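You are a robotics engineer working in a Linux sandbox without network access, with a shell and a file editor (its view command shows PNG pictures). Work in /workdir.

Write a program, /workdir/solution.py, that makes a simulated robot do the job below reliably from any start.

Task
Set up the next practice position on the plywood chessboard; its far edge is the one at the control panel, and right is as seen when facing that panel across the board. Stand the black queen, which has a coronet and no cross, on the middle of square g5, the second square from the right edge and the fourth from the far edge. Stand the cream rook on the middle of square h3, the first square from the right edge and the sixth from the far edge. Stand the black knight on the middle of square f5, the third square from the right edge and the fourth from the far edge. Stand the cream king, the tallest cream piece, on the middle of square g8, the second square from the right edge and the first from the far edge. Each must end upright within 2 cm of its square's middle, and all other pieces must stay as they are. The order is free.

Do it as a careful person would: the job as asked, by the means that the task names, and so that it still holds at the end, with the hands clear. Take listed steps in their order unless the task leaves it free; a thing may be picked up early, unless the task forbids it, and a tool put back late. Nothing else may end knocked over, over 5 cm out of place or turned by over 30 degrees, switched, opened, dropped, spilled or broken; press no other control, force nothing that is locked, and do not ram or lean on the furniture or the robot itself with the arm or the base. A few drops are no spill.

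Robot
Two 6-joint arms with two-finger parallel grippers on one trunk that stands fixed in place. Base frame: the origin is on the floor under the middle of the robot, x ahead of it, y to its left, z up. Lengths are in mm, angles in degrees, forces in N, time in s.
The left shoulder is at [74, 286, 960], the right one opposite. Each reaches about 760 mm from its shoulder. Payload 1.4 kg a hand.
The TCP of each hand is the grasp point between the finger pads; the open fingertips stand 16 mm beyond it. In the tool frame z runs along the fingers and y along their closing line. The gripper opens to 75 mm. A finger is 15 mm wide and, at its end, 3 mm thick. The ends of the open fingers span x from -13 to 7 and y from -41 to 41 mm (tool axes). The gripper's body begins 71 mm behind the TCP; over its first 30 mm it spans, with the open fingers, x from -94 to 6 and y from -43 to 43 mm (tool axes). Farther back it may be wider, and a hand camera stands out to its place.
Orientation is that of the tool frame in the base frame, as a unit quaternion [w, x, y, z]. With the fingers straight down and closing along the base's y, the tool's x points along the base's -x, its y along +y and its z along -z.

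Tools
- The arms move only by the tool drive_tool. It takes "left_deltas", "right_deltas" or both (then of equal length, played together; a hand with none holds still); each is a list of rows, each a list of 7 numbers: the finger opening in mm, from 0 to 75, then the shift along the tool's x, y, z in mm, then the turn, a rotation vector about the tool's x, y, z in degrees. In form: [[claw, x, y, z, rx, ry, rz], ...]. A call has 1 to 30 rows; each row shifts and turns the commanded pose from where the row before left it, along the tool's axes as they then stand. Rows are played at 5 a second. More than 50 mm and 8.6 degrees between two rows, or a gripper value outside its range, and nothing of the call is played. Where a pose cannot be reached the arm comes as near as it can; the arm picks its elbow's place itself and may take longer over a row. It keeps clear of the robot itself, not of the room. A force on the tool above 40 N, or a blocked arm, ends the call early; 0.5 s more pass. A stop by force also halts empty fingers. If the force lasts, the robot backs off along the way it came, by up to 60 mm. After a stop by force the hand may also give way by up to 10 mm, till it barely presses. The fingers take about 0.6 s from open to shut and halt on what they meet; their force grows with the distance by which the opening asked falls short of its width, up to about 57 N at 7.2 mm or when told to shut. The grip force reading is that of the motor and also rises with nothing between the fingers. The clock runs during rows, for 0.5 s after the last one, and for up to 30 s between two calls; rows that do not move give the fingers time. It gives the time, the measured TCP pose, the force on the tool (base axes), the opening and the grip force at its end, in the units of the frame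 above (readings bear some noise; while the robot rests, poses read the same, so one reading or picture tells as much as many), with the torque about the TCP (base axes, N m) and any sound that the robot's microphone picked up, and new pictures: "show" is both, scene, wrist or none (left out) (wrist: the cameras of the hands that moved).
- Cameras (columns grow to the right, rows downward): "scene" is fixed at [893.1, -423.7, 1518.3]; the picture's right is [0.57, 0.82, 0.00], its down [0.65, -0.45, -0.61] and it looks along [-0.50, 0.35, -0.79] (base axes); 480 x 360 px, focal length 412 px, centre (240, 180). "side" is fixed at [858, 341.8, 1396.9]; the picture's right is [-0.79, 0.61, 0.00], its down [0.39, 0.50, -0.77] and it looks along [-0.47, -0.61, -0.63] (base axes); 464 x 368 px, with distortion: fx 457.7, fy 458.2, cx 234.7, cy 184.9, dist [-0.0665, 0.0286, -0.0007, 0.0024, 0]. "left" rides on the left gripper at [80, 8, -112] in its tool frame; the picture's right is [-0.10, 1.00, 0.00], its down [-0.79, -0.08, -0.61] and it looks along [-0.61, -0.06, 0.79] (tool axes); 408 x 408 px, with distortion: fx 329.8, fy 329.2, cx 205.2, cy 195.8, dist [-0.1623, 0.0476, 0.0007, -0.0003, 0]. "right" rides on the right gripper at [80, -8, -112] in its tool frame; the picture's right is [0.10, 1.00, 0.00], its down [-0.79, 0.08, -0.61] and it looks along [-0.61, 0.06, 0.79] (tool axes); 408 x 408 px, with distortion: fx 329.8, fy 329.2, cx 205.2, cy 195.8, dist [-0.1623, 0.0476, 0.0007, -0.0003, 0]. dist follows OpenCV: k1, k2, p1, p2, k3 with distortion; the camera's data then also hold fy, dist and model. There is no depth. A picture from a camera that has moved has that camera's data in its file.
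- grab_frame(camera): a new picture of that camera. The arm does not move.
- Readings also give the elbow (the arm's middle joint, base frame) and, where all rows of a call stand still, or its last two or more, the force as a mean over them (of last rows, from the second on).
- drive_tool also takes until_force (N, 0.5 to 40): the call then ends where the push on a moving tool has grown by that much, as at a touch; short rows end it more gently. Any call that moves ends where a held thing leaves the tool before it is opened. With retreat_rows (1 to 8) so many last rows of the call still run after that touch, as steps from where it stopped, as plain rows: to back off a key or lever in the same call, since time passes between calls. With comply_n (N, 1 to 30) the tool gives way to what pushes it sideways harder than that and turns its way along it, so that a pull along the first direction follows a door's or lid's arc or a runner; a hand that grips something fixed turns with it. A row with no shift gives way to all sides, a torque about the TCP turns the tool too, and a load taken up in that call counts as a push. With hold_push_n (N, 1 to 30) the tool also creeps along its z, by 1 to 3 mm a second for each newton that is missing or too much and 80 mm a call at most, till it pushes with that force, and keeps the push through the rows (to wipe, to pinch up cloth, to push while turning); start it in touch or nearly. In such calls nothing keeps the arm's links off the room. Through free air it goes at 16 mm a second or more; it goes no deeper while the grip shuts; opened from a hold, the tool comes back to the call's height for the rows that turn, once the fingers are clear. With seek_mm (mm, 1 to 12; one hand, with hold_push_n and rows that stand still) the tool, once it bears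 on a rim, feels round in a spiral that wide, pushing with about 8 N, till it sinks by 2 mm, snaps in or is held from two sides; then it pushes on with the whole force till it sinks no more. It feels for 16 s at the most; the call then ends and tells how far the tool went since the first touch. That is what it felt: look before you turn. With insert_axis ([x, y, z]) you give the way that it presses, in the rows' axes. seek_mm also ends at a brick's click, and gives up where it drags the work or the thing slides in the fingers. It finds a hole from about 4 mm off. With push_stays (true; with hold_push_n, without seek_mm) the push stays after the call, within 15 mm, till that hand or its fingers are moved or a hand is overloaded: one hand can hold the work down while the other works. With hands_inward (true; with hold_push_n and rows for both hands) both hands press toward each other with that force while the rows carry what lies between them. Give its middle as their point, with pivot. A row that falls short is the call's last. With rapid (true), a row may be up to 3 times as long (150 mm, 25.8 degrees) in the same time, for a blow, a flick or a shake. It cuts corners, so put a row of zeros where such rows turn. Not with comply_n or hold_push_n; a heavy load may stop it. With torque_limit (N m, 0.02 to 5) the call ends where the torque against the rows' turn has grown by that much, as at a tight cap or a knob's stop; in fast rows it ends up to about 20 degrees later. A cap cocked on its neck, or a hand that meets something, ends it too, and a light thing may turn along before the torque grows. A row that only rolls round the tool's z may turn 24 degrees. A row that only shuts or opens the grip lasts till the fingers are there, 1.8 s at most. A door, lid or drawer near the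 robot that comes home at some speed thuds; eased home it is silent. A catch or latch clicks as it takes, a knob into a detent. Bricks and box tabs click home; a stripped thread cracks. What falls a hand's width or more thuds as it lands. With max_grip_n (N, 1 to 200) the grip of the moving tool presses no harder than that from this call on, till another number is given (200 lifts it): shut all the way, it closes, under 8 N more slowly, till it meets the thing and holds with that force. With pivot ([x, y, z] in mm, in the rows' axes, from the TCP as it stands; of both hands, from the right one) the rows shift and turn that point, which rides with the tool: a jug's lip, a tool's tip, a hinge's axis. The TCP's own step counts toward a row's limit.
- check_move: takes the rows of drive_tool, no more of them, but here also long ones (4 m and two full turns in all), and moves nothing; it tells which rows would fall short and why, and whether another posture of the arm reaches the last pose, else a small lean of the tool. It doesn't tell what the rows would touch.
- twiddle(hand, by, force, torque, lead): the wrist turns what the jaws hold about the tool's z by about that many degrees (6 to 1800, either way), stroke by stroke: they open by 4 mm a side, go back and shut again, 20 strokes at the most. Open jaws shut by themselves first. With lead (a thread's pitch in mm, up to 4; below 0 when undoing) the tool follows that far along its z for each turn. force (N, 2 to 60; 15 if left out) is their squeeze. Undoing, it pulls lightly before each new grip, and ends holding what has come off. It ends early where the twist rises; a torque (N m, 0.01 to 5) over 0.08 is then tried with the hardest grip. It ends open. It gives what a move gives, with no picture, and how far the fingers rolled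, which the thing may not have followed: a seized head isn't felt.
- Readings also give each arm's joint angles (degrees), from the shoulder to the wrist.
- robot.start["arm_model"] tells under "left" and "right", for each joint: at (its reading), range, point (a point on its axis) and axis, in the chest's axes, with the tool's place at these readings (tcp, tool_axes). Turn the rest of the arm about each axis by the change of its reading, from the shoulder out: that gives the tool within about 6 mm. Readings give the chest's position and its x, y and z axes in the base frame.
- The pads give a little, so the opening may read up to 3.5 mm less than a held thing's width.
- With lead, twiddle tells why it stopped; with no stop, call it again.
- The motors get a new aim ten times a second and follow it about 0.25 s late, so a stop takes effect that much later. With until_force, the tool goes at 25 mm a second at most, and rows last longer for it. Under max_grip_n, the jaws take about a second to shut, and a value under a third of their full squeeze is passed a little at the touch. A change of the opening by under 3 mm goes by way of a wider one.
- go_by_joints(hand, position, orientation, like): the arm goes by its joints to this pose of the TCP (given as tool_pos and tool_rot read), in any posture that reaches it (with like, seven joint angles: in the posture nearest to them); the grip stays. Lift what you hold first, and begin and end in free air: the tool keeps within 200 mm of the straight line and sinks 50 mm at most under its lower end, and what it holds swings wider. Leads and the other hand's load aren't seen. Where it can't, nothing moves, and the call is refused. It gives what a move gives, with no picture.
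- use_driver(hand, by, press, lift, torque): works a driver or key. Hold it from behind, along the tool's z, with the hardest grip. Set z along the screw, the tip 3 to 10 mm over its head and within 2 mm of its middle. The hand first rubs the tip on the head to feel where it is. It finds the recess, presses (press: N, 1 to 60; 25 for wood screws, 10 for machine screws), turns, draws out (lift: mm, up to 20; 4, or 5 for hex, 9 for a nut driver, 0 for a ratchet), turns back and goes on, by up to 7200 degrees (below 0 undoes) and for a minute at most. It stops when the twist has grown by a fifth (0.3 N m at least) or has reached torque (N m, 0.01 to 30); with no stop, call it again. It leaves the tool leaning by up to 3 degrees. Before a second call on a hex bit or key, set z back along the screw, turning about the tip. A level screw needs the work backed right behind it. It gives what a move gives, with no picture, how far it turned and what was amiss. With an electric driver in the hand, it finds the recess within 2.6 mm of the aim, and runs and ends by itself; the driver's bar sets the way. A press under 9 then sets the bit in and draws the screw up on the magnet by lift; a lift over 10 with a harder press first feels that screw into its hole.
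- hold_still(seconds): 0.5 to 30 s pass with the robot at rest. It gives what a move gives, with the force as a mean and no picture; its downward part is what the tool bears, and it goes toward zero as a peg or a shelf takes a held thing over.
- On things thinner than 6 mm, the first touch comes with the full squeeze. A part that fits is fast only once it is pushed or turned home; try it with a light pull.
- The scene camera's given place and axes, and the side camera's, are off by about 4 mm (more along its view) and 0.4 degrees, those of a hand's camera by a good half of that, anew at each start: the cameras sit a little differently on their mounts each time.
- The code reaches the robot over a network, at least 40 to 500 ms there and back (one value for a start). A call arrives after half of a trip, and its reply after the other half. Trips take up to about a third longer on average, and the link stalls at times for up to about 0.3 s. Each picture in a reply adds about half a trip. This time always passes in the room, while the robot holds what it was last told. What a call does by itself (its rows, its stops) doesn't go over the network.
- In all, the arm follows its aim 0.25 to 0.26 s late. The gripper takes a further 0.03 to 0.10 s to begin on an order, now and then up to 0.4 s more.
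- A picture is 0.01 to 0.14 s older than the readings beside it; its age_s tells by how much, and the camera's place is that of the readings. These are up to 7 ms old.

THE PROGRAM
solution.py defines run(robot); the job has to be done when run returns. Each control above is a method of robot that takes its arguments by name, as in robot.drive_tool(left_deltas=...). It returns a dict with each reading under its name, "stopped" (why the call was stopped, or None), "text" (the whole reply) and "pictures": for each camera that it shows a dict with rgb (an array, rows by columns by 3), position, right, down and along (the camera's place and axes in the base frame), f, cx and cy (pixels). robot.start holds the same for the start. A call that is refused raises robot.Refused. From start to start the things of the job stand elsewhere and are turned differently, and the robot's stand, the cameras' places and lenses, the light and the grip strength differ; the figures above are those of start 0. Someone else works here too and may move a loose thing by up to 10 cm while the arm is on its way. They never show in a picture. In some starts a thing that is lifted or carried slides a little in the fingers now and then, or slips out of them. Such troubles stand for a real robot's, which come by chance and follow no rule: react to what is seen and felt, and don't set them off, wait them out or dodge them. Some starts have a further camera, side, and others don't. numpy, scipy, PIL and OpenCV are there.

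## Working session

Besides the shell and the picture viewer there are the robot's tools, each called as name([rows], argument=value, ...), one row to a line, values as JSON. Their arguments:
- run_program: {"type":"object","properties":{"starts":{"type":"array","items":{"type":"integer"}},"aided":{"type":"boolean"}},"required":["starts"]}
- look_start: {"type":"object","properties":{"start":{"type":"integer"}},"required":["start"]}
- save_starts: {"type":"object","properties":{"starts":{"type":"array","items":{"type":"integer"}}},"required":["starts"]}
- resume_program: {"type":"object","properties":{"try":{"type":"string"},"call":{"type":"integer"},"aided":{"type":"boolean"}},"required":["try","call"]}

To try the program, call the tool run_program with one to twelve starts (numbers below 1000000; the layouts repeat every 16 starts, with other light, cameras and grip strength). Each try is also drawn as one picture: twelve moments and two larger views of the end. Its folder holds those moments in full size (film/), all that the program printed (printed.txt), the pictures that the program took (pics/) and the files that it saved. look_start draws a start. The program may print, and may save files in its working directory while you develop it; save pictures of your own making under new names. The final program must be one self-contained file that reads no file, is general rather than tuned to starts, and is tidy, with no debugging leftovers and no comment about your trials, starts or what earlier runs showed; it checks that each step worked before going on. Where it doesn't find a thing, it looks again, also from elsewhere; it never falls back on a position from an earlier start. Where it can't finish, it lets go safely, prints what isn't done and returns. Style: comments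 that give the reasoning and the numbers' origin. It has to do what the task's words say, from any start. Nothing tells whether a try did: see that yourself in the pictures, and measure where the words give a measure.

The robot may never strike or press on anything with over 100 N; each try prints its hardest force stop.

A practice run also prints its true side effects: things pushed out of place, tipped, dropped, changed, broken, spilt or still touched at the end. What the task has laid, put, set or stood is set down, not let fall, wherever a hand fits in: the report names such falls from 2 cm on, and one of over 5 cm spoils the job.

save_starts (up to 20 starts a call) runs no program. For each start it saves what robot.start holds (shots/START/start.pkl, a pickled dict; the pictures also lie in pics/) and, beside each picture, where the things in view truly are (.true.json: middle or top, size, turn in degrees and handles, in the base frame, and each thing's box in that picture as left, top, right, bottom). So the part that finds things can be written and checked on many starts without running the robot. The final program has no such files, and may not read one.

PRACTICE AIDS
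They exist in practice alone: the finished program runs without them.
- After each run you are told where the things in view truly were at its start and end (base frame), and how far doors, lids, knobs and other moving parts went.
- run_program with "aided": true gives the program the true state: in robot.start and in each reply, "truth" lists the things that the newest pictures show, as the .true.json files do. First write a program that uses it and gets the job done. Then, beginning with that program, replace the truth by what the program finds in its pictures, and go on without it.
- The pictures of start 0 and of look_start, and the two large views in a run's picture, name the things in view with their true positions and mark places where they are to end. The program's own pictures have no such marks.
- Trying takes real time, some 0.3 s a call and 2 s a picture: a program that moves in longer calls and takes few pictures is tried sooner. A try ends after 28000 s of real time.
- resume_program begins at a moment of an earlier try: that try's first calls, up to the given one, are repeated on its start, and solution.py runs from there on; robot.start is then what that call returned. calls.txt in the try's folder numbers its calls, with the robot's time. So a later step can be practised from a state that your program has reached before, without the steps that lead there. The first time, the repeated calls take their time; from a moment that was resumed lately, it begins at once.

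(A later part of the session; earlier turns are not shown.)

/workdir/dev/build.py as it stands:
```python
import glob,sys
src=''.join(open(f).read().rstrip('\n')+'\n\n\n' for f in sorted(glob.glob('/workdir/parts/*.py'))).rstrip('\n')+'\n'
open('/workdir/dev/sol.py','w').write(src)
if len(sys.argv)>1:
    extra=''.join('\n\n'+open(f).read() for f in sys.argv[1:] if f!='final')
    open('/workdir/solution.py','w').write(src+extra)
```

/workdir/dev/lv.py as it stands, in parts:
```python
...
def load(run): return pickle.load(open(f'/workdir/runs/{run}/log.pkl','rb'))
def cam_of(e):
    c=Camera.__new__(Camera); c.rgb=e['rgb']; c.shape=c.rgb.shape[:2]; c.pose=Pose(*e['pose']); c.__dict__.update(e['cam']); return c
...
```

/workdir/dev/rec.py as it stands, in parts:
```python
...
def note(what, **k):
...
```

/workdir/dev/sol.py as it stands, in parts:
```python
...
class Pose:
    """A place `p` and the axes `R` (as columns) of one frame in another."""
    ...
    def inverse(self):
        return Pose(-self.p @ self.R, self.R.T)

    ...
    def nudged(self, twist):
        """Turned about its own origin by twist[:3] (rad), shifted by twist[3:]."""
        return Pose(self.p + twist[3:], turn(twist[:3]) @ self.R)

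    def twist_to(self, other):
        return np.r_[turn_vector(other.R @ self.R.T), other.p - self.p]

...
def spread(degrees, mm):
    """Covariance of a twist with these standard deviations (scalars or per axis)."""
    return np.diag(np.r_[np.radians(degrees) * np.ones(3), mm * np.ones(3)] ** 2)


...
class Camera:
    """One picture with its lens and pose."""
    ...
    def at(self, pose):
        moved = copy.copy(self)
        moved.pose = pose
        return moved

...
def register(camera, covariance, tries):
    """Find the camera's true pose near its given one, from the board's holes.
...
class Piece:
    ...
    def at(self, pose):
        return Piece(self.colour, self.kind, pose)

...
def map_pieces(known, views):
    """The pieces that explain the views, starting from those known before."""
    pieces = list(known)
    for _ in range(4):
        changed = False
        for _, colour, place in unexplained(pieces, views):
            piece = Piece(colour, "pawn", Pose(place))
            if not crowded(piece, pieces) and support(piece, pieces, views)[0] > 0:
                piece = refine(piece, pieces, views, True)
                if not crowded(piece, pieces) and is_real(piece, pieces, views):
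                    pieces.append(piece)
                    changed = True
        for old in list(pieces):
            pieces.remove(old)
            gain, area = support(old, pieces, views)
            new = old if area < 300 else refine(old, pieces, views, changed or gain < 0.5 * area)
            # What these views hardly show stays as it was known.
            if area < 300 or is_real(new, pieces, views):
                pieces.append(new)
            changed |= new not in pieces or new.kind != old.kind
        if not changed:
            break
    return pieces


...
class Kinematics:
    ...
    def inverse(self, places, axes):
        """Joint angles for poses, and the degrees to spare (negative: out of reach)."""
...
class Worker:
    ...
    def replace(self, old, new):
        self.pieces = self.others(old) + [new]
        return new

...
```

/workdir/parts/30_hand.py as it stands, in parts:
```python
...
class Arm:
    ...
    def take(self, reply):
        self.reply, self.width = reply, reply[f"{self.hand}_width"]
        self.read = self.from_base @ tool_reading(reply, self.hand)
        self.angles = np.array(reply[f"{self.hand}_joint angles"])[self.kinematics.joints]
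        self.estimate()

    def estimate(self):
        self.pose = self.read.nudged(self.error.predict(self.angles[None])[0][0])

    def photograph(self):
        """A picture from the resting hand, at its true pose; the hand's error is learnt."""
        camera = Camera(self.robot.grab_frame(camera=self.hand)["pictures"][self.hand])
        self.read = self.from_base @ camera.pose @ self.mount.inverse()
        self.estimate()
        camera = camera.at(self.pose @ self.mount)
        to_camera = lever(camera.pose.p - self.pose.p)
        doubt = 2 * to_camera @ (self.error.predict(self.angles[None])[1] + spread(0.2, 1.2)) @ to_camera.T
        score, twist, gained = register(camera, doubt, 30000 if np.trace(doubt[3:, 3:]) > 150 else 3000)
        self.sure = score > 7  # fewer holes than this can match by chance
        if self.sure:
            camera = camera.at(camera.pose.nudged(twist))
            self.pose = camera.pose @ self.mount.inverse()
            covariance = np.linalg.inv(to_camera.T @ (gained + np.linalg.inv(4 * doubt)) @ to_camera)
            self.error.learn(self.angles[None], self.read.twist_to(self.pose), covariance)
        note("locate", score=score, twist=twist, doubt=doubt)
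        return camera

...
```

```bash
cd /workdir && cat parts/50_work.py; cat dev/sm.py dev/tr.sh dev/lv.py dev/t14.py
```

```text
# ---------------------------------------------------------------- the work

GRIP_FORCE = 25.0  # N; a piece weighs well under 1 N, and a harder squeeze can pop a round one out
IN_PLACE = 12.0  # of the 20 mm allowed; the rest covers the measurement
LOOK_HEIGHT = 135.0
# Places to look at and the hand's heading for each: all within reach, from several sides.
LOOKS = [((-160, -150), 0), ((-130, -170), -40), ((-120, -170), 30), ((-40, -100), -20), ((-30, -40), 40),
         ((-120, 60), 60), ((-130, 90), 25), ((-140, 80), -15), ((-30, 60), 20)]


def goal_of(job):
    return np.array([MIDDLES[job[3] - 1], MIDDLES[job[4] - 1], 0.0])


class Changed(Trouble):
    """A picture disagrees with the map."""


def alike(pieces, others):
    """Whether two maps agree on everything within reach."""
    return all(any(np.linalg.norm(piece.pose.p - other.pose.p) < 5 for other in b)
               for a, b in ((pieces, others), (others, pieces)) for piece in a if piece.pose.p[0] < WITHIN_REACH - 5)


class Worker:
    """Keeps a map of the pieces and moves one at a time."""

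    def __init__(self, robot):
        self.robot, self.pieces, self.views = robot, [], []
        self.load = self.held = None  # the piece in the hand, and its pose in the tool frame
        self.false_alarms = set()
        cameras = {name: Camera(picture) for name, picture in robot.start["pictures"].items()}
        fixed = [name for name in cameras if name not in ("left", "right")]
        score, board = max((find_board(cameras[name]) for name in fixed), key=lambda fit: fit[0])
        if score < 25:
            raise Trouble("the board was not found")
        hand, other = ("right", "left") if board.p[1] < 0 else ("left", "right")
        self.park(other)
        self.arm = Arm(robot, hand, board)
        self.fixed = {}
        for name in fixed:
            camera = cameras[name].at(board.inverse() @ cameras[name].pose)
            score, twist, _ = register(camera, spread(0.6, 8), 9000)
            if score > 25:
                self.fixed[name] = camera.pose.nudged(twist)

    def park(self, hand):
        """Slide the idle hand in front of its own shoulder, out of the other's way."""
        pose = tool_reading(self.robot.start, hand)
        shift = np.array([0, (280 if hand == "left" else -280) - pose.p[1], 0]) @ pose.R / 10
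        self.robot.drive_tool(**{f"{hand}_deltas": [[WIDE_OPEN, *shift.tolist(), 0, 0, 0]] * 10})

    # ------------------------------------------------------------ looking

    def hand_view(self):
        arm = self.arm
        camera = arm.photograph()
        self.follow_load()
        # The margin covers the camera's mounting error of 2 to 3 mm.
        fingers = camera.covered_by([arm.pose.apply(solid) for solid in hand_solids(arm.width)[:-2]], 8)
        view = View(camera, fingers, self.pieces)
        note("view", view=view, work=self, name="hand")
        return view

    def fixed_views(self):
        views = []
        for name, pose in self.fixed.items():
            camera = Camera(self.robot.grab_frame(camera=name)["pictures"][name]).at(pose)
            solids = [self.arm.from_base.apply(solid) for solid in robot_solids(self.arm.reply)]
            views.append(View(camera, camera.covered_by(solids + [box_corners(*PANEL)], 6), self.pieces))
            note("view", view=views[-1], work=self, name=name)
        return views

    def viewpoint(self, place, yaw, height):
        """The steepest reachable pose that shows a place just beyond the fingertips."""
        arm, poses = self.arm, []
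        for tilt in range(8, 50, 3):
            camera = hand_pose(UP * height, yaw, tilt) @ arm.mount
            ray = camera.R @ (0, -0.2, 1)
            poses.append(hand_pose(np.r_[place[:2] - (camera.p + ray * (25 - camera.p[2]) / ray[2])[:2], height], yaw, tilt))
        return next((pose for pose, spare in zip(poses, arm.spare(poses))
                     if spare > 2 and headroom(arm.skin(WIDE_OPEN), pose) > 20), None)

    def travel(self, target):
        """Move the empty hand above everything; by way of the near edge if the straight way fails."""
        arm = self.arm
        points = arm.skin(round(max(arm.opening, arm.width)))
        least = min(15, headroom(points, arm.pose) - 2)
        for via in ([], [hand_pose((-220, -40, 150), 10, 35)]):
            stops = [arm.pose, *via, target]
            path = [pose for a, b in zip(stops, stops[1:]) for pose in a.line_to(b, 28)]
            if arm.spare(path).min() > -4 and min(headroom(points, pose) for pose in path) > least:
                return arm.follow(path)
        raise Trouble("no free way for the hand")

    def survey(self):
        """Map the pieces from all round; once more if one was moved between the pictures."""
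        self.arm.opening = WIDE_OPEN
        for _ in range(3):
            self.views = []
            for place, yaw in LOOKS:
                # Until a picture has shown the hand's error, it stays higher.
                pose = self.viewpoint(place, yaw, LOOK_HEIGHT if len(self.arm.error.angles) else LOOK_HEIGHT + 45)
                if pose:
                    self.travel(pose)
                    if not self.views:
                        self.arm.anchor()
                    view = self.hand_view()
                    self.views += [view] if self.arm.sure else []
            self.views += self.fixed_views()
            self.pieces = map_pieces(self.pieces, self.views)
            note("map", work=self)
            found = [surprise(self.pieces, self.views[i:i + 3]) for i in range(len(self.views) - 2)]
            note("windows", found=[(i, f) for i, f in enumerate(found) if f])
            if not any(found):
                break

    def alarm(self, news):
        """Stop if the board is no longer as the plan has it, unless a survey has shown that it only looks so."""
        if news and news not in self.false_alarms:
            raise Changed(news)

    def find(self, job):
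        """The piece of a job. Of several that might be it, the one least like any other kind."""
        def certainty(piece):
            others = self.others(piece)
            rivals = [Piece(piece.colour, kind, piece.pose) for kind in PROFILES if kind != piece.kind]
            return support(piece, others, self.views)[0] - max(support(r, others, self.views)[0] for r in rivals)

        return max((piece for piece in self.pieces if (piece.colour, piece.kind) == job[:2]), key=certainty, default=None)

    def others(self, piece):
        return [other for other in self.pieces if other is not piece]

    def replace(self, old, new):
        self.pieces = self.others(old) + [new]
        return new

    def done(self, job):
        piece = self.find(job)
        return bool(piece) and piece.upright and np.linalg.norm(piece.pose.p - goal_of(job)) < IN_PLACE

    # ------------------------------------------------------------ moving a piece

    def hold(self, piece):
        """From now on the load rides with the hand as this piece does."""
        self.load = self.replace(self.load, piece)
        self.held = self.arm.pose.inverse() @ piece.pose

    def follow_load(self):
        if self.load:
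            self.hold(self.load.at(self.arm.pose @ self.held))

    def measure(self, piece, views, axes=np.eye(3)[:2], headings=(0,)):
        """The piece where some views show it, if that fits clearly better than where it is expected."""
        others = self.others(piece)
        gain, area = support(piece, others, views)
        trials = [piece.at(piece.pose.nudged(np.radians([0, 0, by, 0, 0, 0]))) for by in headings]
        found = max((slide_to_fit(trial, others, views, 20, axes) for trial in trials), key=lambda fit: fit[0])[1]
        found = slide_to_fit(found, others, views, 3, axes)[1]
        better = support(found, others, views)[0] - gain
        note("measure", piece=piece, found=found, gain=gain, area=area, better=better, load=piece is self.load)
        return found if better > 40 + 0.08 * area else piece

    def confirm(self, piece, views):
        """Make sure that the piece to be picked, and all round it, is still in its place."""
        self.alarm(surprise(self.pieces, views))
        gain, area = support(piece, self.others(piece), views)
        moved = np.linalg.norm(self.measure(piece, views).pose.p - piece.pose.p) > 5
        if area > 300 and (moved or gain < 0):
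            self.alarm(f"the {piece} is no longer where it was")

    def pick(self, plan):
        arm, grasp, piece = self.arm, plan.grasp, plan.piece
        arm.opening = grasp.opening
        self.travel(grasp.hover)
        self.confirm(piece, [self.hand_view()] + self.fixed_views())
        # Look again just before the fingertips pass the piece's top, half way on, and at the end.
        rise = grasp.hover.p - grasp.pose.p
        share = min(1.0, (piece.height + 22 - grasp.pose.p[2]) / rise[2])
        for part, tolerance in ((share, 6), (share / 2, 6), (0, 3)):
            stop = grasp.pose.shifted(part * rise)
            arm.follow(arm.pose.line_to(stop, 9))
            self.confirm(piece, [self.hand_view()])
            miss = arm.settle(stop, tolerance)
            if miss > tolerance + 4:
                raise Trouble(f"the hand stays {miss:.0f} mm off its way to the {piece}")
        note("at grasp", miss=miss, work=self)
        # A light touch first lets the piece turn and centre itself without springing out.
        arm.grip(0, max_grip_n=8)
        arm.grip(0, max_grip_n=GRIP_FORCE)
        note("gripped", work=self)
        if arm.width < 5:
            raise Trouble(f"the fingers closed beside the {piece}")
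        seated = self.measure(piece, [self.hand_view()], headings=range(0, 180, 15) if piece.kind == "knight" else (0,))
        if np.linalg.norm((seated.pose.p - arm.pose.p)[:2]) > 11:
            raise Trouble(f"the {piece} has squeezed out of the middle of the fingers")
        self.load, self.gripped_width = piece, arm.width
        self.hold(seated)

    def check_load(self, view):
        """Measure how far the load has slid in the fingers."""
        if self.arm.width < 5:
            raise Trouble(f"the {self.load} has slipped out of the fingers")
        self.hold(self.measure(self.load, [view], np.array([self.load.pose.R[:, 2], self.arm.pose.R[:, 1]])))

    def move_load(self, path, height):
        """Follow a path planned for a grip at some height, keeping the load's foot as high as planned."""
        slid = np.clip(self.arm.pose.p[2] - self.load.pose.p[2] - height, 0, 15)
        path = [pose.shifted(UP * slid) for pose in path]
        self.arm.follow(self.arm.pose.line_to(path[0], 8) + path[1:])
        if path[-1].p[2] - self.arm.pose.p[2] > 6:
            self.arm.settle(path[-1], 5)

    def carry(self, plan):
        """Carry the load in legs of about 50 mm. If the board changes meanwhile,
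        it is set down at the last place passed that has room."""
        height, path = plan.grasp.pose.p[2], plan.path
        ends = [0, *np.linspace(1, len(path), len(path) // 7 + 2).round().astype(int)]
        for begin, end in zip(ends, ends[1:]):
            self.move_load(path[begin:end], height)
            views = [self.hand_view()] + self.fixed_views()
            self.check_load(views[0])
            try:
                self.alarm(surprise(self.pieces, views))
            except Changed:
                back = way_back(self.arm, self.load, self.others(self.load), path[:end])
                self.move_load(back, height)
                self.lower()
                raise

    def lower(self):
        """Lower the load until it stands. The soft arm presses with under 1 N for
        each mm that it is sent too far, so 5 mm too far is gentle and sure."""
        arm = self.arm
        for _ in range(3):
            self.follow_load()
            arm.follow(arm.pose.line_to(arm.pose.shifted(-UP * (self.load.pose.p[2] + 4)), 4))
            view = self.hand_view()
            self.check_load(view)
            if self.load.pose.p[2] < 2.5:
                break
        self.hold(self.measure(self.load, [view]))

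    def put(self, plan):
        arm, stand = self.arm, plan.stand
        for _ in range(3):
            self.follow_load()
            above = Pose(plan.goal + UP * max(self.load.pose.p[2], 10) - stand.pose.R @ self.held.p, stand.pose.R)
            arm.follow(arm.pose.line_to(above, 5))
            self.lower()
            if np.linalg.norm((self.load.pose.p - plan.goal)[:2]) < 7:
                break
        self.release(stand.opening)
        arm.follow(arm.pose.line_to(stand.hover, 10))

    def release(self, opening):
        if self.load:
            heading = np.degrees(np.arctan2(self.load.pose.R[1, 0], self.load.pose.R[0, 0]))
            self.replace(self.load, self.load.at(Pose(self.load.pose.p * (1, 1, 0), about_z(heading))))
        self.load = None
        self.arm.grip(opening)

    def withdraw(self):
        """Open the hand and take it straight up; far out it has to tilt to stay within reach."""
        arm = self.arm
        if arm.opening == 0:
            self.release(max(36, round(arm.width) + 12))
        lift = 22 - headroom(arm.skin(round(arm.opening)), arm.pose)
        if lift > 7:
            tops = [arm.pose.nudged(np.r_[-arm.pose.R[:, 1] * np.radians(by), UP * (lift + 2.5 * by)])
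                    for by in range(0, 25, 3)]
            arm.follow(arm.pose.line_to(tops[np.minimum(arm.spare(tops), 0).argmax()], 10))

    def plan(self, job, pieces, piece):
        return plan_move(self.arm, piece, [other for other in pieces if other is not piece], goal_of(job))

    def choose(self, jobs):
        """The next move. A piece set down can hinder the next, so two are planned both ways round."""
        plans = [self.plan(job, self.pieces, self.find(job)) for job in jobs[:2]]
        if len(plans) == 1:
            return plans[0]

        def total(k):
            first = plans[k]
            if not first.grasp:
                return np.inf
            moved = first.piece.at(Pose(first.goal, about_z(first.stand.yaw - first.grasp.yaw) @ first.piece.pose.R))
            return first.cost + min(self.plan(jobs[1 - k], self.others(first.piece) + [moved], plans[1 - k].piece).cost, 1000)

        return plans[min(range(2), key=total)]

    def work(self):
        alarm = None
        for _ in range(10):
            expected = self.pieces
            self.survey()
            if alarm and alike(expected, self.pieces):
                self.false_alarms.add(alarm)
            alarm = None
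            jobs = [job for job in JOBS if not self.done(job) and self.find(job)]
            if not jobs:
                break
            plan = self.choose(jobs)
            note("plan", plan=plan)
            if not plan.grasp:
                break
            try:
                self.pick(plan)
                self.carry(plan)
                self.put(plan)
                self.false_alarms.clear()
            except Trouble as trouble:
                print(trouble)
                note("TROUBLE", why=trouble)
                alarm = str(trouble) if isinstance(trouble, Changed) else None
                self.hand_view()
                self.fixed_views()
                self.withdraw()
        print([int(self.done(job)) for job in JOBS])


def run(robot):
    try:
        Worker(robot).work()
    except Trouble as trouble:
        print("Not done:", trouble)
import sys,pickle,re,glob,numpy as np
for d in sorted(sum([glob.glob('/workdir/runs/'+a+'*') for a in sys.argv[1:]],[])):
    T=open(d+'/trace.txt').read().splitlines(); o,L=pickle.load(open(d+'/log.pkl','rb'))
    print('==',d.split('/')[-1],'views',len(L),set(e['name'] for e in L),T[-1])
    # truth jumps of pieces not in the hand
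    last={}
    for i,e in enumerate(L):
        for t in e['truth'] or []:
            if t['name'] in('black queen','white king','white rook','black knight'):
                first=[u for u in e['truth'] if u['name']==t['name']][0]
                if t is not first: continue
                c=np.array(t['centre'])-o; n=t['name']
                load=[e['pieces'][k][:2] for k in e['load']]
                if n in last and np.linalg.norm(c-last[n][0])>6 and not load and not last[n][1]:
                    print('   MOVED',n,last[n][0][:2],'->',c[:2],'tilt',t['tilt'],'t',last[n][2],e['t'],'view',i,'hand',last[n][3].round(),e['hand'][0].round())
                last[n]=(c,load,e['t'],e['hand'][0])
    miss=np.array([[float(x) for x in re.search(r'miss=\[([^\]]*)\]',l).group(1).split()] for l in T if 'followed' in l])
    print('   follow miss mean',miss[10:].mean(0).round(1),'sd',miss[10:].std(0).round(1),'max',abs(miss[10:]).max(0),'sag',[l for l in T if 'followed' in l][-1].split('sag=')[1])
    print('   grasp miss',[round(float(l.split('=')[1]),1) for l in T if 'at grasp' in l],'widths',[re.search(r' w (\S+)',T[i-1]).group(1) for i,l in enumerate(T) if 'gripped' in l],'lifts',[re.search(r' z(\S+) tilt',l).group(1)[:-2] for l in T if ' held ' in l and 'TRUE' in l])
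    for l in T:
        if 'TROUBLE' in l or 'NEWS' in l or ('windows' in l and 'found=[]' not in l) or 'Error' in l: print('  ',l[:230])
        if 'PLAN' in l: print('  ',re.sub(' +',' ',l)[:150])
#!/bin/bash
# tr.sh run t0 t1
awk -v a=$2 -v b=$3 '$1>=a && $1<=b' /workdir/runs/$1/trace.txt | grep -v -e 'locate' | sed -e 's/ lag \[[^]]*\]//' -e 's/ sag=.*//' -e 's/  */ /g' | awk '/play/{p=$0; next} /view #/{v=v" "$3; next} /followed|settled|gripped/{print p, "|", $0; next} {print v, $0; v=""}' | sed -e 's/ play -> //' -e 's/| *[0-9.]* /| /' | cut -c1-180
# usage: lv.py run idx...  -> picture | cream evidence with outlines
import sys,pickle; sys.path.insert(0,'/workdir/dev')
import numpy as np, cv2
import sol
from sol import *
sol.note=lambda *a,**k:None
def load(run): return pickle.load(open(f'/workdir/runs/{run}/log.pkl','rb'))
def cam_of(e):
    c=Camera.__new__(Camera); c.rgb=e['rgb']; c.shape=c.rgb.shape[:2]; c.pose=Pose(*e['pose']); c.__dict__.update(e['cam']); return c
def view_of(e,known=None):
    c=cam_of(e); valid=np.unpackbits(e['valid'])[:c.shape[0]*c.shape[1]].reshape(c.shape)>0
    return View(c,~valid,pieces_of(e) if known is None else known)
def pieces_of(e): return [Piece(c,k,Pose(p,R)) for c,k,p,R in e['pieces']]
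def draw(img,v,pieces,col=(255,0,0)):
    for p in pieces:
        d=p.outline(v)
        if d is None: continue
        cs,_=cv2.findContours((d[1]>.5).astype(np.uint8),cv2.RETR_EXTERNAL,cv2.CHAIN_APPROX_NONE)
        cv2.drawContours(img,[c+d[0] for c in cs],-1,col,1)
if __name__=='__main__':
    o,L=load(sys.argv[1]); tiles=[]
    for i in map(int,sys.argv[2:]):
        e=L[i]; v=view_of(e); a=np.clip(v.camera.rgb*(200/np.percentile(v.camera.rgb,97)),0,255).astype(np.uint8)
        ev=np.dstack([127+127*v.evidence['cream'],127+127*v.evidence['cream'],127+127*v.evidence['black']]).astype(np.uint8)
        draw(ev,v,pieces_of(e))
        t=np.vstack([cv2.resize(x,(340,340),interpolation=cv2.INTER_AREA) for x in (a,ev)]); cv2.putText(t,str(i),(5,20),0,.6,(0,255,0),2); tiles.append(t)
    cv2.imwrite('/workdir/v/lv.png',np.hstack(tiles)[...,::-1])
# replay surveys and per-stop alarms from logs
import sys,time; sys.path.insert(0,'/workdir/dev')
from lv import *
np.set_printoptions(precision=1,suppress=True,linewidth=200)
for run in sys.argv[1:]:
    o,L=load(run); t0=time.process_time()
    V=[view_of(e,[]) for e in L[:11]]; P=map_pieces([],V)
    print(run,len(P),'%.0fs'%(time.process_time()-t0),[(str(p),p.pose.p[:2]) for p in P if any((p.colour,p.kind)==j[:2] for j in JOBS)])
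    groups={}
    for i,e in enumerate(L[11:],11): groups.setdefault(e['t'],[]).append(i)
    for t,g in groups.items():
        n=surprise(pieces_of(L[g[0]]),[view_of(L[i]) for i in g])
        if n: print('   ',t,g,n)
```

```bash
cd /workdir && export OMP_NUM_THREADS=1 && python3 dev/build.py dev/rec.py && python3 dev/lv.py 016_start4 26 66 105 134 && time python3 dev/t14.py 016_start4
```

```text
016_start4 28 8s [('black knight', array([-128.4,  113.9])), ('black queen', array([137.5, 192.4])), ('black queen', array([-54.8, -57.1])), ('cream rook', array([-180.8, -201.1])), ('cream king', array([ -28.2, -193.3]))]
    97.0 [26] the cream pawn is no longer where it was
    191.6 [66] the black pawn is no longer where it was
    283.1 [105] the cream bishop is no longer where it was
    350.9 [134] the black bishop is no longer where it was
    354.3 [135] the cream bishop is no longer where it was
real	0m24.540s
user	0m24.012s
sys	0m0.515s
```

View /workdir/v/lv.png

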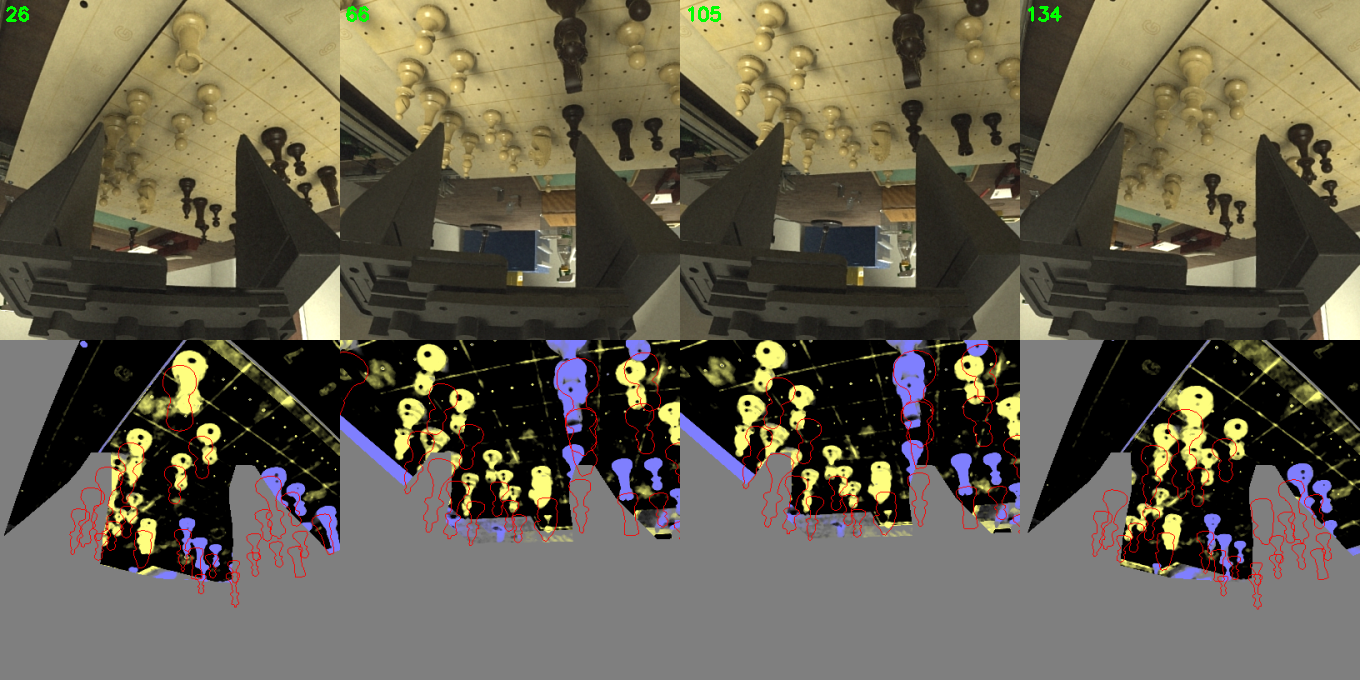

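```bash
cd /workdir && for r in 016_start4:26 016_start4:66 016_start4:105 016_start4:134 016_start4:135 016_start1:34 016_start1:40 016_start1:59 016_start1:98; do grep -B4 -A0 "view #${r#*:}\$" runs/${r%:*}/trace.txt | cut -c1-200; echo; done; for r in 016_start0 016_start1 016_start2 016_start4; do grep locate runs/$r/trace.txt | awk '{printf "%s ", $3}'; echo; done
```

```text
  93.1 view #25
  97.0   play -> [-193.4 -213.9  127.8] el 27.3 lag [-0.3 -0.3  0.2 -0.7 -0.3 -0.4] w 74.9 gf 0.0 F [-12.1, 3.2, -2.6]  
  97.0 followed miss=[ 2.7 -0.3  7.2] sag=[-0.06, -0.27, 0.09, -0.21, -0.06, -0.04]
  97.0 locate 1 [-0.2  0.1 -0.5] [ 0.1 -0.8 -1.3]
  97.0 view #26

 188.2 view #65
 191.6   play -> [-156.2  -61.8  129.2] el 20.2 lag [ 0.1 -2.6  5.1 -3.4  0.3  0.6] w 74.9 gf 0.1 F [-1.8, -1.1, 0.4]  
 191.6 followed miss=[ 1.8 -0.9  5.8] sag=[0.0, -0.44, 0.22, -0.28, -0.03, 0.0]
 191.6 locate 1 [ 0.4 -0.2  0.1] [-0.5 -1.1  1.9]
 191.6 view #66

 279.8 view #104
 283.1   play -> [-155.1  -60.1  128.6] el 23.7 lag [ 0.1 -0.9  1.2 -1.1  0.4  0.5] w 74.9 gf 0.0 F [0.3, -0.6, -0.6]  
 283.1 followed miss=[ 0.7 -2.5  6.4] sag=[0.06, -0.62, 0.74, -0.74, 0.14, 0.12]
 283.1 locate 1 [ 0.1  0.1 -0.4] [-0.9 -4.5  2.3]
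 283.1 view #105

 346.8 view #133
 350.9   play -> [-193.6 -215.5  124.1] el 24.2 lag [-0.1 -2.5  3.4 -3.  -0.3 -0.3] w 74.9 gf 0.1 F [1.9, 0.7, 0.6]  
 350.9 followed miss=[ 3.   1.3 10.9] sag=[0.03, -0.36, 0.41, -0.43, 0.1, 0.04]
 350.9 locate 1 [ 0.1  0.4 -0.2] [-0.6 -0.8 -0.4]
 350.9 view #134

 350.9 view #134
 354.3   play -> [-155.4  -61.6  133.4] el 21.3 lag [ 0.2 -1.4  3.4 -2.4  0.5  0.5] w 74.9 gf 0.1 F [-7.9, -2.5, -0.7]  
 354.3 followed miss=[ 1.  -1.   1.6] sag=[0.02, -0.46, 0.51, -0.53, 0.11, 0.06]
 354.3 locate 3 [ 0.3  0.5 -0.4] [-2.5  1.4  1.1]
 354.3 view #135

  92.6 view #33
  95.2   play -> [-199.5 -118.2  129.6] el 25.3 lag [ 0.3 -1.1  2.  -1.7  0.4  0.3] w 74.9 gf 0.1 F [7.6, 0.1, 0.9]  
  95.2 followed miss=[ 2.2 -0.9  5.4] sag=[0.04, -0.33, 0.26, -0.34, -0.06, -0.15]
  95.2 locate 3 [ 0.2  0.1 -0.2] [ 0.9  1.8 -1.2]
  95.2 view #34

 109.6 view #39
 112.3   play -> [-261.   104.7  124.5] el 22.2 lag [ 0.2 -2.2  3.5 -2.7  0.3  0.4] w 74.9 gf 0.1 F [3.8, 2.7, 1.3]  
 112.3 followed miss=[ 2.3  1.5 10.5] sag=[-0.07, -0.21, 0.06, -0.14, -0.14, -0.1]
 112.3 locate 3 [ 0.2  0.  -0.1] [ 1.4 -1.2 -1. ]
 112.3 view #40

 168.2 view #58
 170.8   play -> [-260.   105.6  130.9] el 21.1 lag [ 0.2 -2.   3.8 -2.5  0.5  0.2] w 74.9 gf 0.2 F [-1.9, -2.4, 0.6]  
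 170.8 followed miss=[1.3 0.7 4.1] sag=[-0.03, -0.41, 0.1, -0.08, -0.01, -0.1]
 170.8 locate 3 [-0.1  0.   0.1] [-1.3  0.2 -1.1]
 170.8 view #59

 256.7 view #97
 259.3   play -> [-258.9  106.4  134.2] el 19.1 lag [ 0.2 -3.   6.4 -3.7  0.5  0.1] w 74.5 gf 0.1 F [-3.0, -2.6, 1.2]  
 259.3 followed miss=[ 0.1 -0.2  0.8] sag=[-0.07, -0.65, 0.53, -0.33, -0.02, -0.23]
 259.3 locate 3 [ 0.7 -0.2 -0. ] [-0.2 -0.2 -1.5]
 259.3 view #98

56 40 49 48 54 48 50 47 59 27 30 24 26 27 31 23 46 40 48 51 57 44 50 47 55 33 30 23 26 19 11 21 32 26 28 28 22 45 39 51 48 53 44 52 48 55 5 7 8 8 23 28 36 31 22 15 21 19 15 53 40 53 47 53 41 45 46 54 37 38 24 29 24 19 47 39 52 50 54 39 49 44 53 12 10 9 10 6 2 4 3 47 39 52 49 58 41 52 45 53 
59 41 53 54 61 50 57 55 58 34 28 19 20 18 24 32 28 29 23 56 3 57 51 65 48 53 3 61 6 11 10 11 58 39 52 53 63 48 55 3 60 0 -0 9 9 16 30 23 45 22 26 22 17 3 43 57 52 62 46 53 3 2 2 17 14 13 17 15 23 19 15 53 42 56 55 60 43 52 2 58 23 19 12 15 8 8 8 6 4 50 1 59 54 64 44 57 3 1 
52 36 44 50 51 40 47 48 48 18 22 19 22 19 21 26 20 43 38 45 51 50 41 46 46 50 29 27 19 23 16 13 22 28 26 23 23 26 21 41 36 47 48 48 42 48 46 54 36 28 19 21 27 31 38 36 27 28 23 44 38 47 50 50 39 45 45 54 16 15 9 12 10 8 10 7 7 44 38 47 49 50 37 42 46 54 
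57 39 50 52 58 46 51 52 57 32 33 28 34 26 29 24 47 39 1 1 57 46 49 51 60 19 18 17 20 17 18 28 32 24 26 27 26 45 38 50 1 56 41 52 55 60 12 10 11 12 24 33 32 39 45 31 32 22 47 40 52 1 56 41 51 55 60 17 13 8 9 6 7 7 4 4 47 38 1 3 56 43 50 52 60 
```

```bash
cd /workdir && export OMP_NUM_THREADS=1 && cat > dev/t15.py <<'E'
import sys; sys.path.insert(0,'/workdir/dev')
from lv import *
np.set_printoptions(precision=1,suppress=True,linewidth=200)
o,L=load(sys.argv[1])
for i in map(int,sys.argv[2:]):
    c=cam_of(L[i]); s,t,_=register(c,spread(2.5,10),60000)
    hand=Pose(*L[i]['hand']); mount=Pose(*L[i]['mount'])
    h2=c.pose.nudged(t)@mount.inverse(); tw=hand.twist_to(h2)
    print(i,'%.0f'%s,'cam',np.degrees(t[:3]),t[3:],'hand',tw[3:])
E
python3 dev/t15.py 016_start4 26 66 105 134 135; python3 dev/t15.py 016_start1 34 40 59 98; ls runs/016_start4 runs/016_start4/pics | head -20
```

```text
26 49 cam [-0.4 -2.1  0. ] [ 2.7 -0.5  6.9] hand [ 5.6 -0.9 10. ]
66 53 cam [ 1.  -4.   0.1] [ 9.7  1.6 16.3] hand [14.   2.8 24.1]
105 53 cam [ 0.8 -3.9  0. ] [ 7.2  1.3 16.6] hand [11.2  2.3 24.1]
134 50 cam [-0.5 -3.1  0. ] [ 4.5 -0.8 11.4] hand [ 8.6 -1.3 16. ]
135 51 cam [ 0.8 -3.4  0.1] [ 7.7  1.9 14. ] hand [11.3  2.8 20.6]
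34 39 cam [ 0.8 -4.   0. ] [ 5.7  0.8 14.4] hand [11.1  1.9 19.9]
40 65 cam [ 1.6 -2.   0.1] [ 3.7  3.2 11.4] hand [ 5.8  5.1 14.9]
59 63 cam [ 1.9 -2.3  0. ] [ 4.9  4.1 13.9] hand [ 7.4  6.2 18. ]
98 62 cam [ 2.1 -2.6 -0. ] [ 6.2  5.  15. ] hand [ 8.9  7.2 19.6]
runs/016_start4:
calls.txt
film
film.png
log.pkl
pics
printed.txt
solution.py
trace.txt

runs/016_start4/pics:
000_left.json
000_left.png
000_right.json
000_right.png
000_scene.json
000_scene.png
000_side.json
000_side.png
004_right.json
```

```bash
cd /workdir && export OMP_NUM_THREADS=1 && cat > dev/t16.py <<'E'
import sys,re; sys.path.insert(0,'/workdir/dev')
from lv import *
np.set_printoptions(precision=1,suppress=True,linewidth=200)
run=sys.argv[1]; o,L=load(run)
T=open(f'runs/{run}/trace.txt').read().splitlines()
last=None; out=[]
for l in T:
    if 'play ->' in l: last=np.array([float(x) for x in re.search(r'\[([^\]]*)\]',l).group(1).split()]); el=float(re.search(r'el (\S+)',l).group(1))
    if 'locate' in l: sc=float(l.split()[2])
    m=re.search(r'view #(\d+)',l)
    if m and L[int(m.group(1))]['name']=='hand':
        e=L[int(m.group(1))]; out.append((int(m.group(1)),sc,el,e['hand'][0]-last))
for x in out:
    if abs(x[3]).max()>3.5 or x[1]<5: print(x)
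E
python3 dev/t16.py 016_start4; python3 dev/t16.py 016_start1; python3 dev/t16.py 016_start0;python3 dev/t16.py 016_start2; head -c 600 runs/016_start4/pics/004_right.json; head -20 runs/016_start4/calls.txt | cut -c1-200
```

```text
(0, 57.0, 51.0, array([-2.1, -6.4,  4.8]))
(3, 52.0, 30.4, array([3.7, 2.5, 8.9]))
(4, 58.0, 42.1, array([-4. , -1.9, -3.6]))
(6, 51.0, 42.1, array([-1.8,  0.4, -3.6]))
(11, 32.0, 42.4, array([-4.8,  0.3, -4.7]))
(15, 28.0, 54.5, array([-3.6, -1.8, -0.4]))
(17, 26.0, 74.1, array([-3.7,  1.8, -0.1]))
(26, 1.0, 27.3, array([ 0.8, -0.2,  1. ]))
(27, 1.0, 26.8, array([ 0.8,  0.8, -2. ]))
(64, 38.0, 31.9, array([4.4, 0.3, 6.1]))
(66, 1.0, 20.2, array([ -2.4,   0.4, -11.9]))
(104, 52.0, 26.9, array([ 1.7, -0.3,  3.6]))
(105, 1.0, 23.7, array([-1.4,  0. , -7.9]))
(128, 4.0, 85.9, array([-0.2,  0.6,  0.2]))
(131, 4.0, 87.6, array([ 0. ,  0.3, -0.1]))
(134, 1.0, 24.2, array([ 2.6, -0.7,  1.6]))
(135, 3.0, 21.3, array([-2. ,  0.5, -6.7]))
(34, 3.0, 25.3, array([ 0. ,  0.2, -3.3]))
(40, 3.0, 22.2, array([1.5, 1.2, 0.5]))
(53, 39.0, 26.6, array([4.5, 1. , 7.5]))
(59, 3.0, 21.1, array([-1.2, -0.8, -5.1]))
(63, 0.0, 24.5, array([-1.4,  0.4, -7.1]))
(66, -0.0, 42.3, array([-3.4,  0.4, -4.7]))
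(91, 3.0, 28.8, array([3.2, 0.4, 2.2]))
(98, 3.0, 19.1, array([-1.4, -0.7, -4.5]))
(99, 2.0, 56.6, array([-0.3, -1.9, -2.3]))
(102, 2.0, 28.5, array([ 0.4, -0.2, -6.2]))
(105, 17.0, 43.1, array([-3.4,  0.2, -6.7]))
(128, 2.0, 23.3, array([0.8, 0.8, 0.6]))
(138, 8.0, 38.1, array([-3.2,  1. , -4.3]))
(150, 4.0, 81.7, array([ 0.1,  0.2, -0.5]))
(152, 1.0, 24.2, array([-0.3,  0.4, -4.8]))
(158, 3.0, 19.4, array([1.8, 1.8, 1.4]))
(159, 1.0, 56.5, array([-1.2, -0.2, -3.7]))
(0, 56.0, 50.9, array([ 1.2,  6. , -3.1]))
(2, 49.0, 41.5, array([-2.7, -3.5, -0.8]))
(116, 37.0, 34.1, array([-2.5,  2. , -4.7]))
(146, 2.0, 72.6, array([-0.3,  0.2, -1. ]))
(149, 4.0, 83.3, array([-0.4,  0.1, -1.1]))
(152, 3.0, 83.8, array([-0.2,  0.2, -0.6]))
(0, 52.0, 46.8, array([1.2, 5. , 2.6]))
{"position": [398.7, -320.4, 1065.2], "right": [-0.1023, 0.9947, -0.0142], "down": [0.6696, 0.0795, 0.7384], "along": [0.7355, 0.0661, -0.6742], "f": 329.8, "cx": 205.2, "cy": 195.8, "fy": 329.2, "dist": [-0.1623, 0.0476, 0.0007, -0.0003, 0], "model": "radial", "age_s": 0.097}1 8.0 s drive_tool
2 11.2 s drive_tool
3 11.4 s grab_frame
4 15.2 s drive_tool
5 15.5 s grab_frame
6 19.1 s drive_tool
7 19.3 s grab_frame
8 22.3 s drive_tool
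9 22.5 s grab_frame
10 26.0 s drive_tool
11 26.2 s grab_frame
12 28.1 s drive_tool
13 28.4 s grab_frame
14 31.2 s drive_tool
15 31.4 s grab_frame
16 33.9 s drive_tool
17 34.2 s grab_frame
18 36.5 s drive_tool
19 36.8 s grab_frame
20 37.4 s grab_frame
```

```bash
cd /workdir && python3 - <<'E'
p='parts/30_hand.py'; s=open(p).read()
old=s[s.index('        camera = Camera(self.robot.grab_frame(camera=self.hand)'):s.index('        self.estimate()\n        camera = camera.at(self.pose @ self.mount)')]
new='''        for _ in range(4):
            # A picture is up to 0.14 s older than its pose, so the hand must have stopped swinging.
            camera, before = Camera(self.robot.grab_frame(camera=self.hand)["pictures"][self.hand]), self.read
            self.read = self.from_base @ camera.pose @ self.mount.inverse()
            note("swing", by=round(np.linalg.norm(self.read.p - before.p), 1))
            if np.linalg.norm(self.read.p - before.p) < 1.0:
                break
            self.take(self.robot.hold_still(seconds=0.5))
'''
s=s.replace(old,new); open(p,'w').write(s)
E
python3 dev/build.py dev/rec.py
```

```text
(no output)
```

run_program(starts=[6,7,8,9], aided=true)

```text
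start 6: the program ran to its end; ended at 473 s after 301 calls; force stops 0; side effects: none; picture: runs/017_start6/film.png
truly, at the start (base frame, mm): black queen middle [729.0, -161.0, 829.0], turned 143.0 degrees; square g five top [615.0, -177.0, 791.0], turned 180.0 degrees; white rook middle [578.0, -349.0, 818.0], turned -8.0 degrees; square h three top [561.0, -69.0, 791.0], turned 180.0 degrees; black knight middle [620.0, -77.0, 820.0], turned -104.0 degrees; square f five top [669.0, -177.0, 791.0], turned 180.0 degrees; white king middle [721.0, -343.0, 834.0], turned -172.0 degrees; square g eight top [615.0, -339.0, 791.0], turned 180.0 degrees; ring pull middle [425.0, -348.0, 869.0], turned to -0.0 degrees (shut 0.0, open 80.0); open soda can middle [422.0, -340.0, 810.0], turned -156.0 degrees; board power switch middle [612.0, -480.0, 972.0], turned to 11.0 degrees (shut -11.0, open 11.0); scrap of masking tape middle [506.0, -495.0, 797.0], turned 180.0 degrees; white knight middle [561.0, 41.0, 820.0], turned 142.0 degrees; black pawn middle [563.0, -15.0, 813.0], turned -130.0 degrees; white pawn middle [616.0, -288.0, 813.0], turned -50.0 degrees; mode dial middle [686.0, -474.0, 964.0], turned to 0.0 degrees (shut 0.0, open 110.0)
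truly, at the end (base frame, mm): black queen middle [616.0, -175.0, 829.0], turned 143.0 degrees; square g five top [615.0, -177.0, 791.0], turned 180.0 degrees; white rook middle [560.0, -67.0, 818.0], turned 3.0 degrees; square h three top [561.0, -69.0, 791.0], turned 180.0 degrees; black knight middle [668.0, -176.0, 820.0], turned -160.0 degrees; square f five top [669.0, -177.0, 791.0], turned 180.0 degrees; white king middle [618.0, -339.0, 834.0], turned 137.0 degrees; square g eight top [615.0, -339.0, 791.0], turned 180.0 degrees; black pawn middle [618.0, -128.0, 813.0], turned 180.0 degrees; white pawn middle [667.0, -124.0, 813.0], turned 20.0 degrees; black pawn middle [563.0, -15.0, 813.0], turned -130.0 degrees; black pawn middle [672.0, -18.0, 813.0], turned -90.0 degrees; white pawn middle [727.0, -76.0, 813.0], turned -110.0 degrees; white pawn middle [616.0, -288.0, 813.0], turned -50.0 degrees; white pawn middle [670.0, -283.0, 813.0], turned -170.0 degrees; black pawn middle [723.0, -18.0, 813.0], turned -160.0 degrees
truly, parts that move: ring pull turns from 0 (shut) to 80 (open) degrees: -0 at the start, -0 to -0 on the way, -0 at the end; board power switch turns from -11 (shut) to 11 (open) degrees: 11 at the start, 11 to 11 on the way, 11 at the end; mode dial turns from 0 (shut) to 110 (open) degrees: 0 at the start, 0 to 0 on the way, 0 at the end; piece button slides from 0 (shut) to 3 (open) mm: -0 at the start, -0 to -0 on the way, -0 at the end
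[1, 1, 1, 1]

start 7: the program ran to its end; ended at 280 s after 224 calls; force stops 0; side effects: none; picture: runs/017_start7/film.png
truly, at the start (base frame, mm): black queen middle [708.0, -208.0, 829.0], turned 114.0 degrees; square g five top [615.0, -177.0, 791.0], turned 180.0 degrees; white rook middle [567.0, -325.0, 818.0], turned -19.0 degrees; square h three top [561.0, -69.0, 791.0], turned 180.0 degrees; black knight middle [609.0, -84.0, 820.0], turned -83.0 degrees; square f five top [669.0, -177.0, 791.0], turned 180.0 degrees; white king middle [721.0, -343.0, 834.0], turned -172.0 degrees; square g eight top [615.0, -339.0, 791.0], turned 180.0 degrees; ring pull middle [425.0, -348.0, 869.0], turned to -0.0 degrees (shut 0.0, open 80.0); open soda can middle [422.0, -340.0, 810.0], turned -156.0 degrees; white knight middle [561.0, 41.0, 820.0], turned 142.0 degrees; black pawn middle [563.0, -15.0, 813.0], turned -130.0 degrees; white pawn middle [616.0, -288.0, 813.0], turned -50.0 degrees; black pawn middle [618.0, -128.0, 813.0], turned 180.0 degrees; scrap of masking tape middle [506.0, -495.0, 797.0], turned 180.0 degrees; board power switch middle [612.0, -480.0, 972.0], turned to 11.0 degrees (shut -11.0, open 11.0)
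truly, at the end (base frame, mm): black queen middle [617.0, -177.0, 829.0], turned 143.0 degrees; square g five top [615.0, -177.0, 791.0], turned 180.0 degrees; white rook middle [560.0, -69.0, 818.0], turned -9.0 degrees; square h three top [561.0, -69.0, 791.0], turned 180.0 degrees; black knight middle [663.0, -176.0, 820.0], turned 176.0 degrees; square f five top [669.0, -177.0, 791.0], turned 180.0 degrees; white king middle [721.0, -343.0, 834.0], turned -172.0 degrees; square g eight top [615.0, -339.0, 791.0], turned 180.0 degrees; black pawn middle [618.0, -128.0, 813.0], turned 180.0 degrees; white pawn middle [667.0, -124.0, 813.0], turned 20.0 degrees; black pawn middle [563.0, -15.0, 813.0], turned -130.0 degrees; white pawn middle [616.0, -288.0, 813.0], turned -50.0 degrees; black pawn middle [672.0, -18.0, 813.0], turned -90.0 degrees; white pawn middle [727.0, -76.0, 813.0], turned -110.0 degrees; white pawn middle [670.0, -283.0, 813.0], turned -170.0 degrees; black pawn middle [723.0, -18.0, 813.0], turned -160.0 degrees
truly, parts that move: ring pull turns from 0 (shut) to 80 (open) degrees: -0 at the start, -0 to -0 on the way, -0 at the end; board power switch turns from -11 (shut) to 11 (open) degrees: 11 at the start, 11 to 11 on the way, 11 at the end; mode dial turns from 0 (shut) to 110 (open) degrees: 0 at the start, 0 to 0 on the way, 0 at the end
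[1, 1, 1, 0]

start 8: the program ran to its end; ended at 290 s after 254 calls; force stops 0; side effects: none; picture: runs/017_start8/film.png
truly, at the start (base frame, mm): black queen middle [728.0, -160.0, 829.0], turned -147.0 degrees; square g five top [615.0, -177.0, 791.0], turned 180.0 degrees; white rook middle [563.0, -327.0, 818.0], turned -139.0 degrees; square h three top [561.0, -69.0, 791.0], turned 180.0 degrees; black knight middle [624.0, -39.0, 820.0], turned -93.0 degrees; square f five top [669.0, -177.0, 791.0], turned 180.0 degrees; white king middle [726.0, -338.0, 834.0], turned 90.0 degrees; square g eight top [615.0, -339.0, 791.0], turned 180.0 degrees; ring pull middle [425.0, -348.0, 869.0], turned to -0.0 degrees (shut 0.0, open 80.0); open soda can middle [422.0, -340.0, 810.0], turned -156.0 degrees; white knight middle [561.0, 41.0, 820.0], turned 142.0 degrees; white pawn middle [616.0, -288.0, 813.0], turned -50.0 degrees; black pawn middle [563.0, -15.0, 813.0], turned -130.0 degrees; black pawn middle [618.0, -128.0, 813.0], turned 180.0 degrees; scrap of masking tape middle [506.0, -495.0, 797.0], turned 180.0 degrees; board power switch middle [612.0, -480.0, 972.0], turned to 11.0 degrees (shut -11.0, open 11.0)
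truly, at the end (base frame, mm): black queen middle [618.0, -175.0, 829.0], turned -148.0 degrees; square g five top [615.0, -177.0, 791.0], turned 180.0 degrees; white rook middle [564.0, -66.0, 818.0], turned -129.0 degrees; square h three top [561.0, -69.0, 791.0], turned 180.0 degrees; black knight middle [665.0, -180.0, 820.0], turned -159.0 degrees; square f five top [669.0, -177.0, 791.0], turned 180.0 degrees; white king middle [726.0, -338.0, 834.0], turned 90.0 degrees; square g eight top [615.0, -339.0, 791.0], turned 180.0 degrees; black pawn middle [618.0, -128.0, 813.0], turned 180.0 degrees; white pawn middle [667.0, -124.0, 813.0], turned 20.0 degrees; black pawn middle [563.0, -15.0, 813.0], turned -130.0 degrees; white pawn middle [727.0, -76.0, 813.0], turned -110.0 degrees; black pawn middle [672.0, -18.0, 813.0], turned -90.0 degrees; white pawn middle [616.0, -288.0, 813.0], turned -50.0 degrees; white pawn middle [670.0, -283.0, 813.0], turned -170.0 degrees; black pawn middle [723.0, -18.0, 813.0], turned -160.0 degrees
truly, parts that move: ring pull turns from 0 (shut) to 80 (open) degrees: -0 at the start, -0 to -0 on the way, -0 at the end; board power switch turns from -11 (shut) to 11 (open) degrees: 11 at the start, 11 to 11 on the way, 11 at the end; mode dial turns from 0 (shut) to 110 (open) degrees: 0 at the start, 0 to 0 on the way, 0 at the end
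[1, 1, 1, 0]

start 9: the program ran to its end; ended at 385 s after 376 calls; force stops 0; side effects: none; picture: runs/017_start9/film.png
truly, at the start (base frame, mm): black queen middle [724.0, -119.0, 829.0], turned -103.0 degrees; square g five top [615.0, -127.0, 791.0], turned 180.0 degrees; white rook middle [591.0, -302.0, 818.0], turned 71.0 degrees; square h three top [561.0, -19.0, 791.0], turned 180.0 degrees; black knight middle [614.0, -3.0, 820.0], turned -2.0 degrees; square f five top [669.0, -127.0, 791.0], turned 180.0 degrees; white king middle [721.0, -293.0, 834.0], turned -172.0 degrees; square g eight top [615.0, -289.0, 791.0], turned 180.0 degrees; ring pull middle [425.0, -298.0, 869.0], turned to -0.0 degrees (shut 0.0, open 80.0); open soda can middle [422.0, -290.0, 810.0], turned -156.0 degrees; scrap of masking tape middle [506.0, -445.0, 797.0], turned 180.0 degrees; white knight middle [561.0, 91.0, 820.0], turned 142.0 degrees; black pawn middle [563.0, 35.0, 813.0], turned -130.0 degrees; board power switch middle [612.0, -430.0, 972.0], turned to 11.0 degrees (shut -11.0, open 11.0); white pawn middle [616.0, -238.0, 813.0], turned -50.0 degrees; black pawn middle [618.0, -78.0, 813.0], turned 180.0 degrees
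truly, at the end (base frame, mm): black queen middle [616.0, -128.0, 829.0], turned -93.0 degrees; square g five top [615.0, -127.0, 791.0], turned 180.0 degrees; white rook middle [563.0, -17.0, 818.0], turned 112.0 degrees; square h three top [561.0, -19.0, 791.0], turned 180.0 degrees; black knight middle [670.0, -126.0, 820.0], turned 3.0 degrees; square f five top [669.0, -127.0, 791.0], turned 180.0 degrees; white king middle [617.0, -286.0, 834.0], turned 136.0 degrees; square g eight top [615.0, -289.0, 791.0], turned 180.0 degrees; black pawn middle [618.0, -78.0, 813.0], turned 180.0 degrees; white pawn middle [667.0, -74.0, 813.0], turned 20.0 degrees; black pawn middle [563.0, 35.0, 813.0], turned -130.0 degrees; white pawn middle [616.0, -238.0, 813.0], turned -50.0 degrees; black pawn middle [672.0, 32.0, 813.0], turned -90.0 degrees; white pawn middle [670.0, -233.0, 813.0], turned -170.0 degrees; white pawn middle [727.0, -26.0, 813.0], turned -110.0 degrees; white knight middle [561.0, 91.0, 820.0], turned 142.0 degrees
truly, parts that move: ring pull turns from 0 (shut) to 80 (open) degrees: -0 at the start, -0 to -0 on the way, -0 at the end; board power switch turns from -11 (shut) to 11 (open) degrees: 11 at the start, 11 to 11 on the way, 11 at the end; mode dial turns from 0 (shut) to 110 (open) degrees: 0 at the start, 0 to 0 on the way, 0 at the end; piece button slides from 0 (shut) to 3 (open) mm: -0 at the start, -0 to -0 on the way, -0 at the end
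[1, 1, 1, 1]
```

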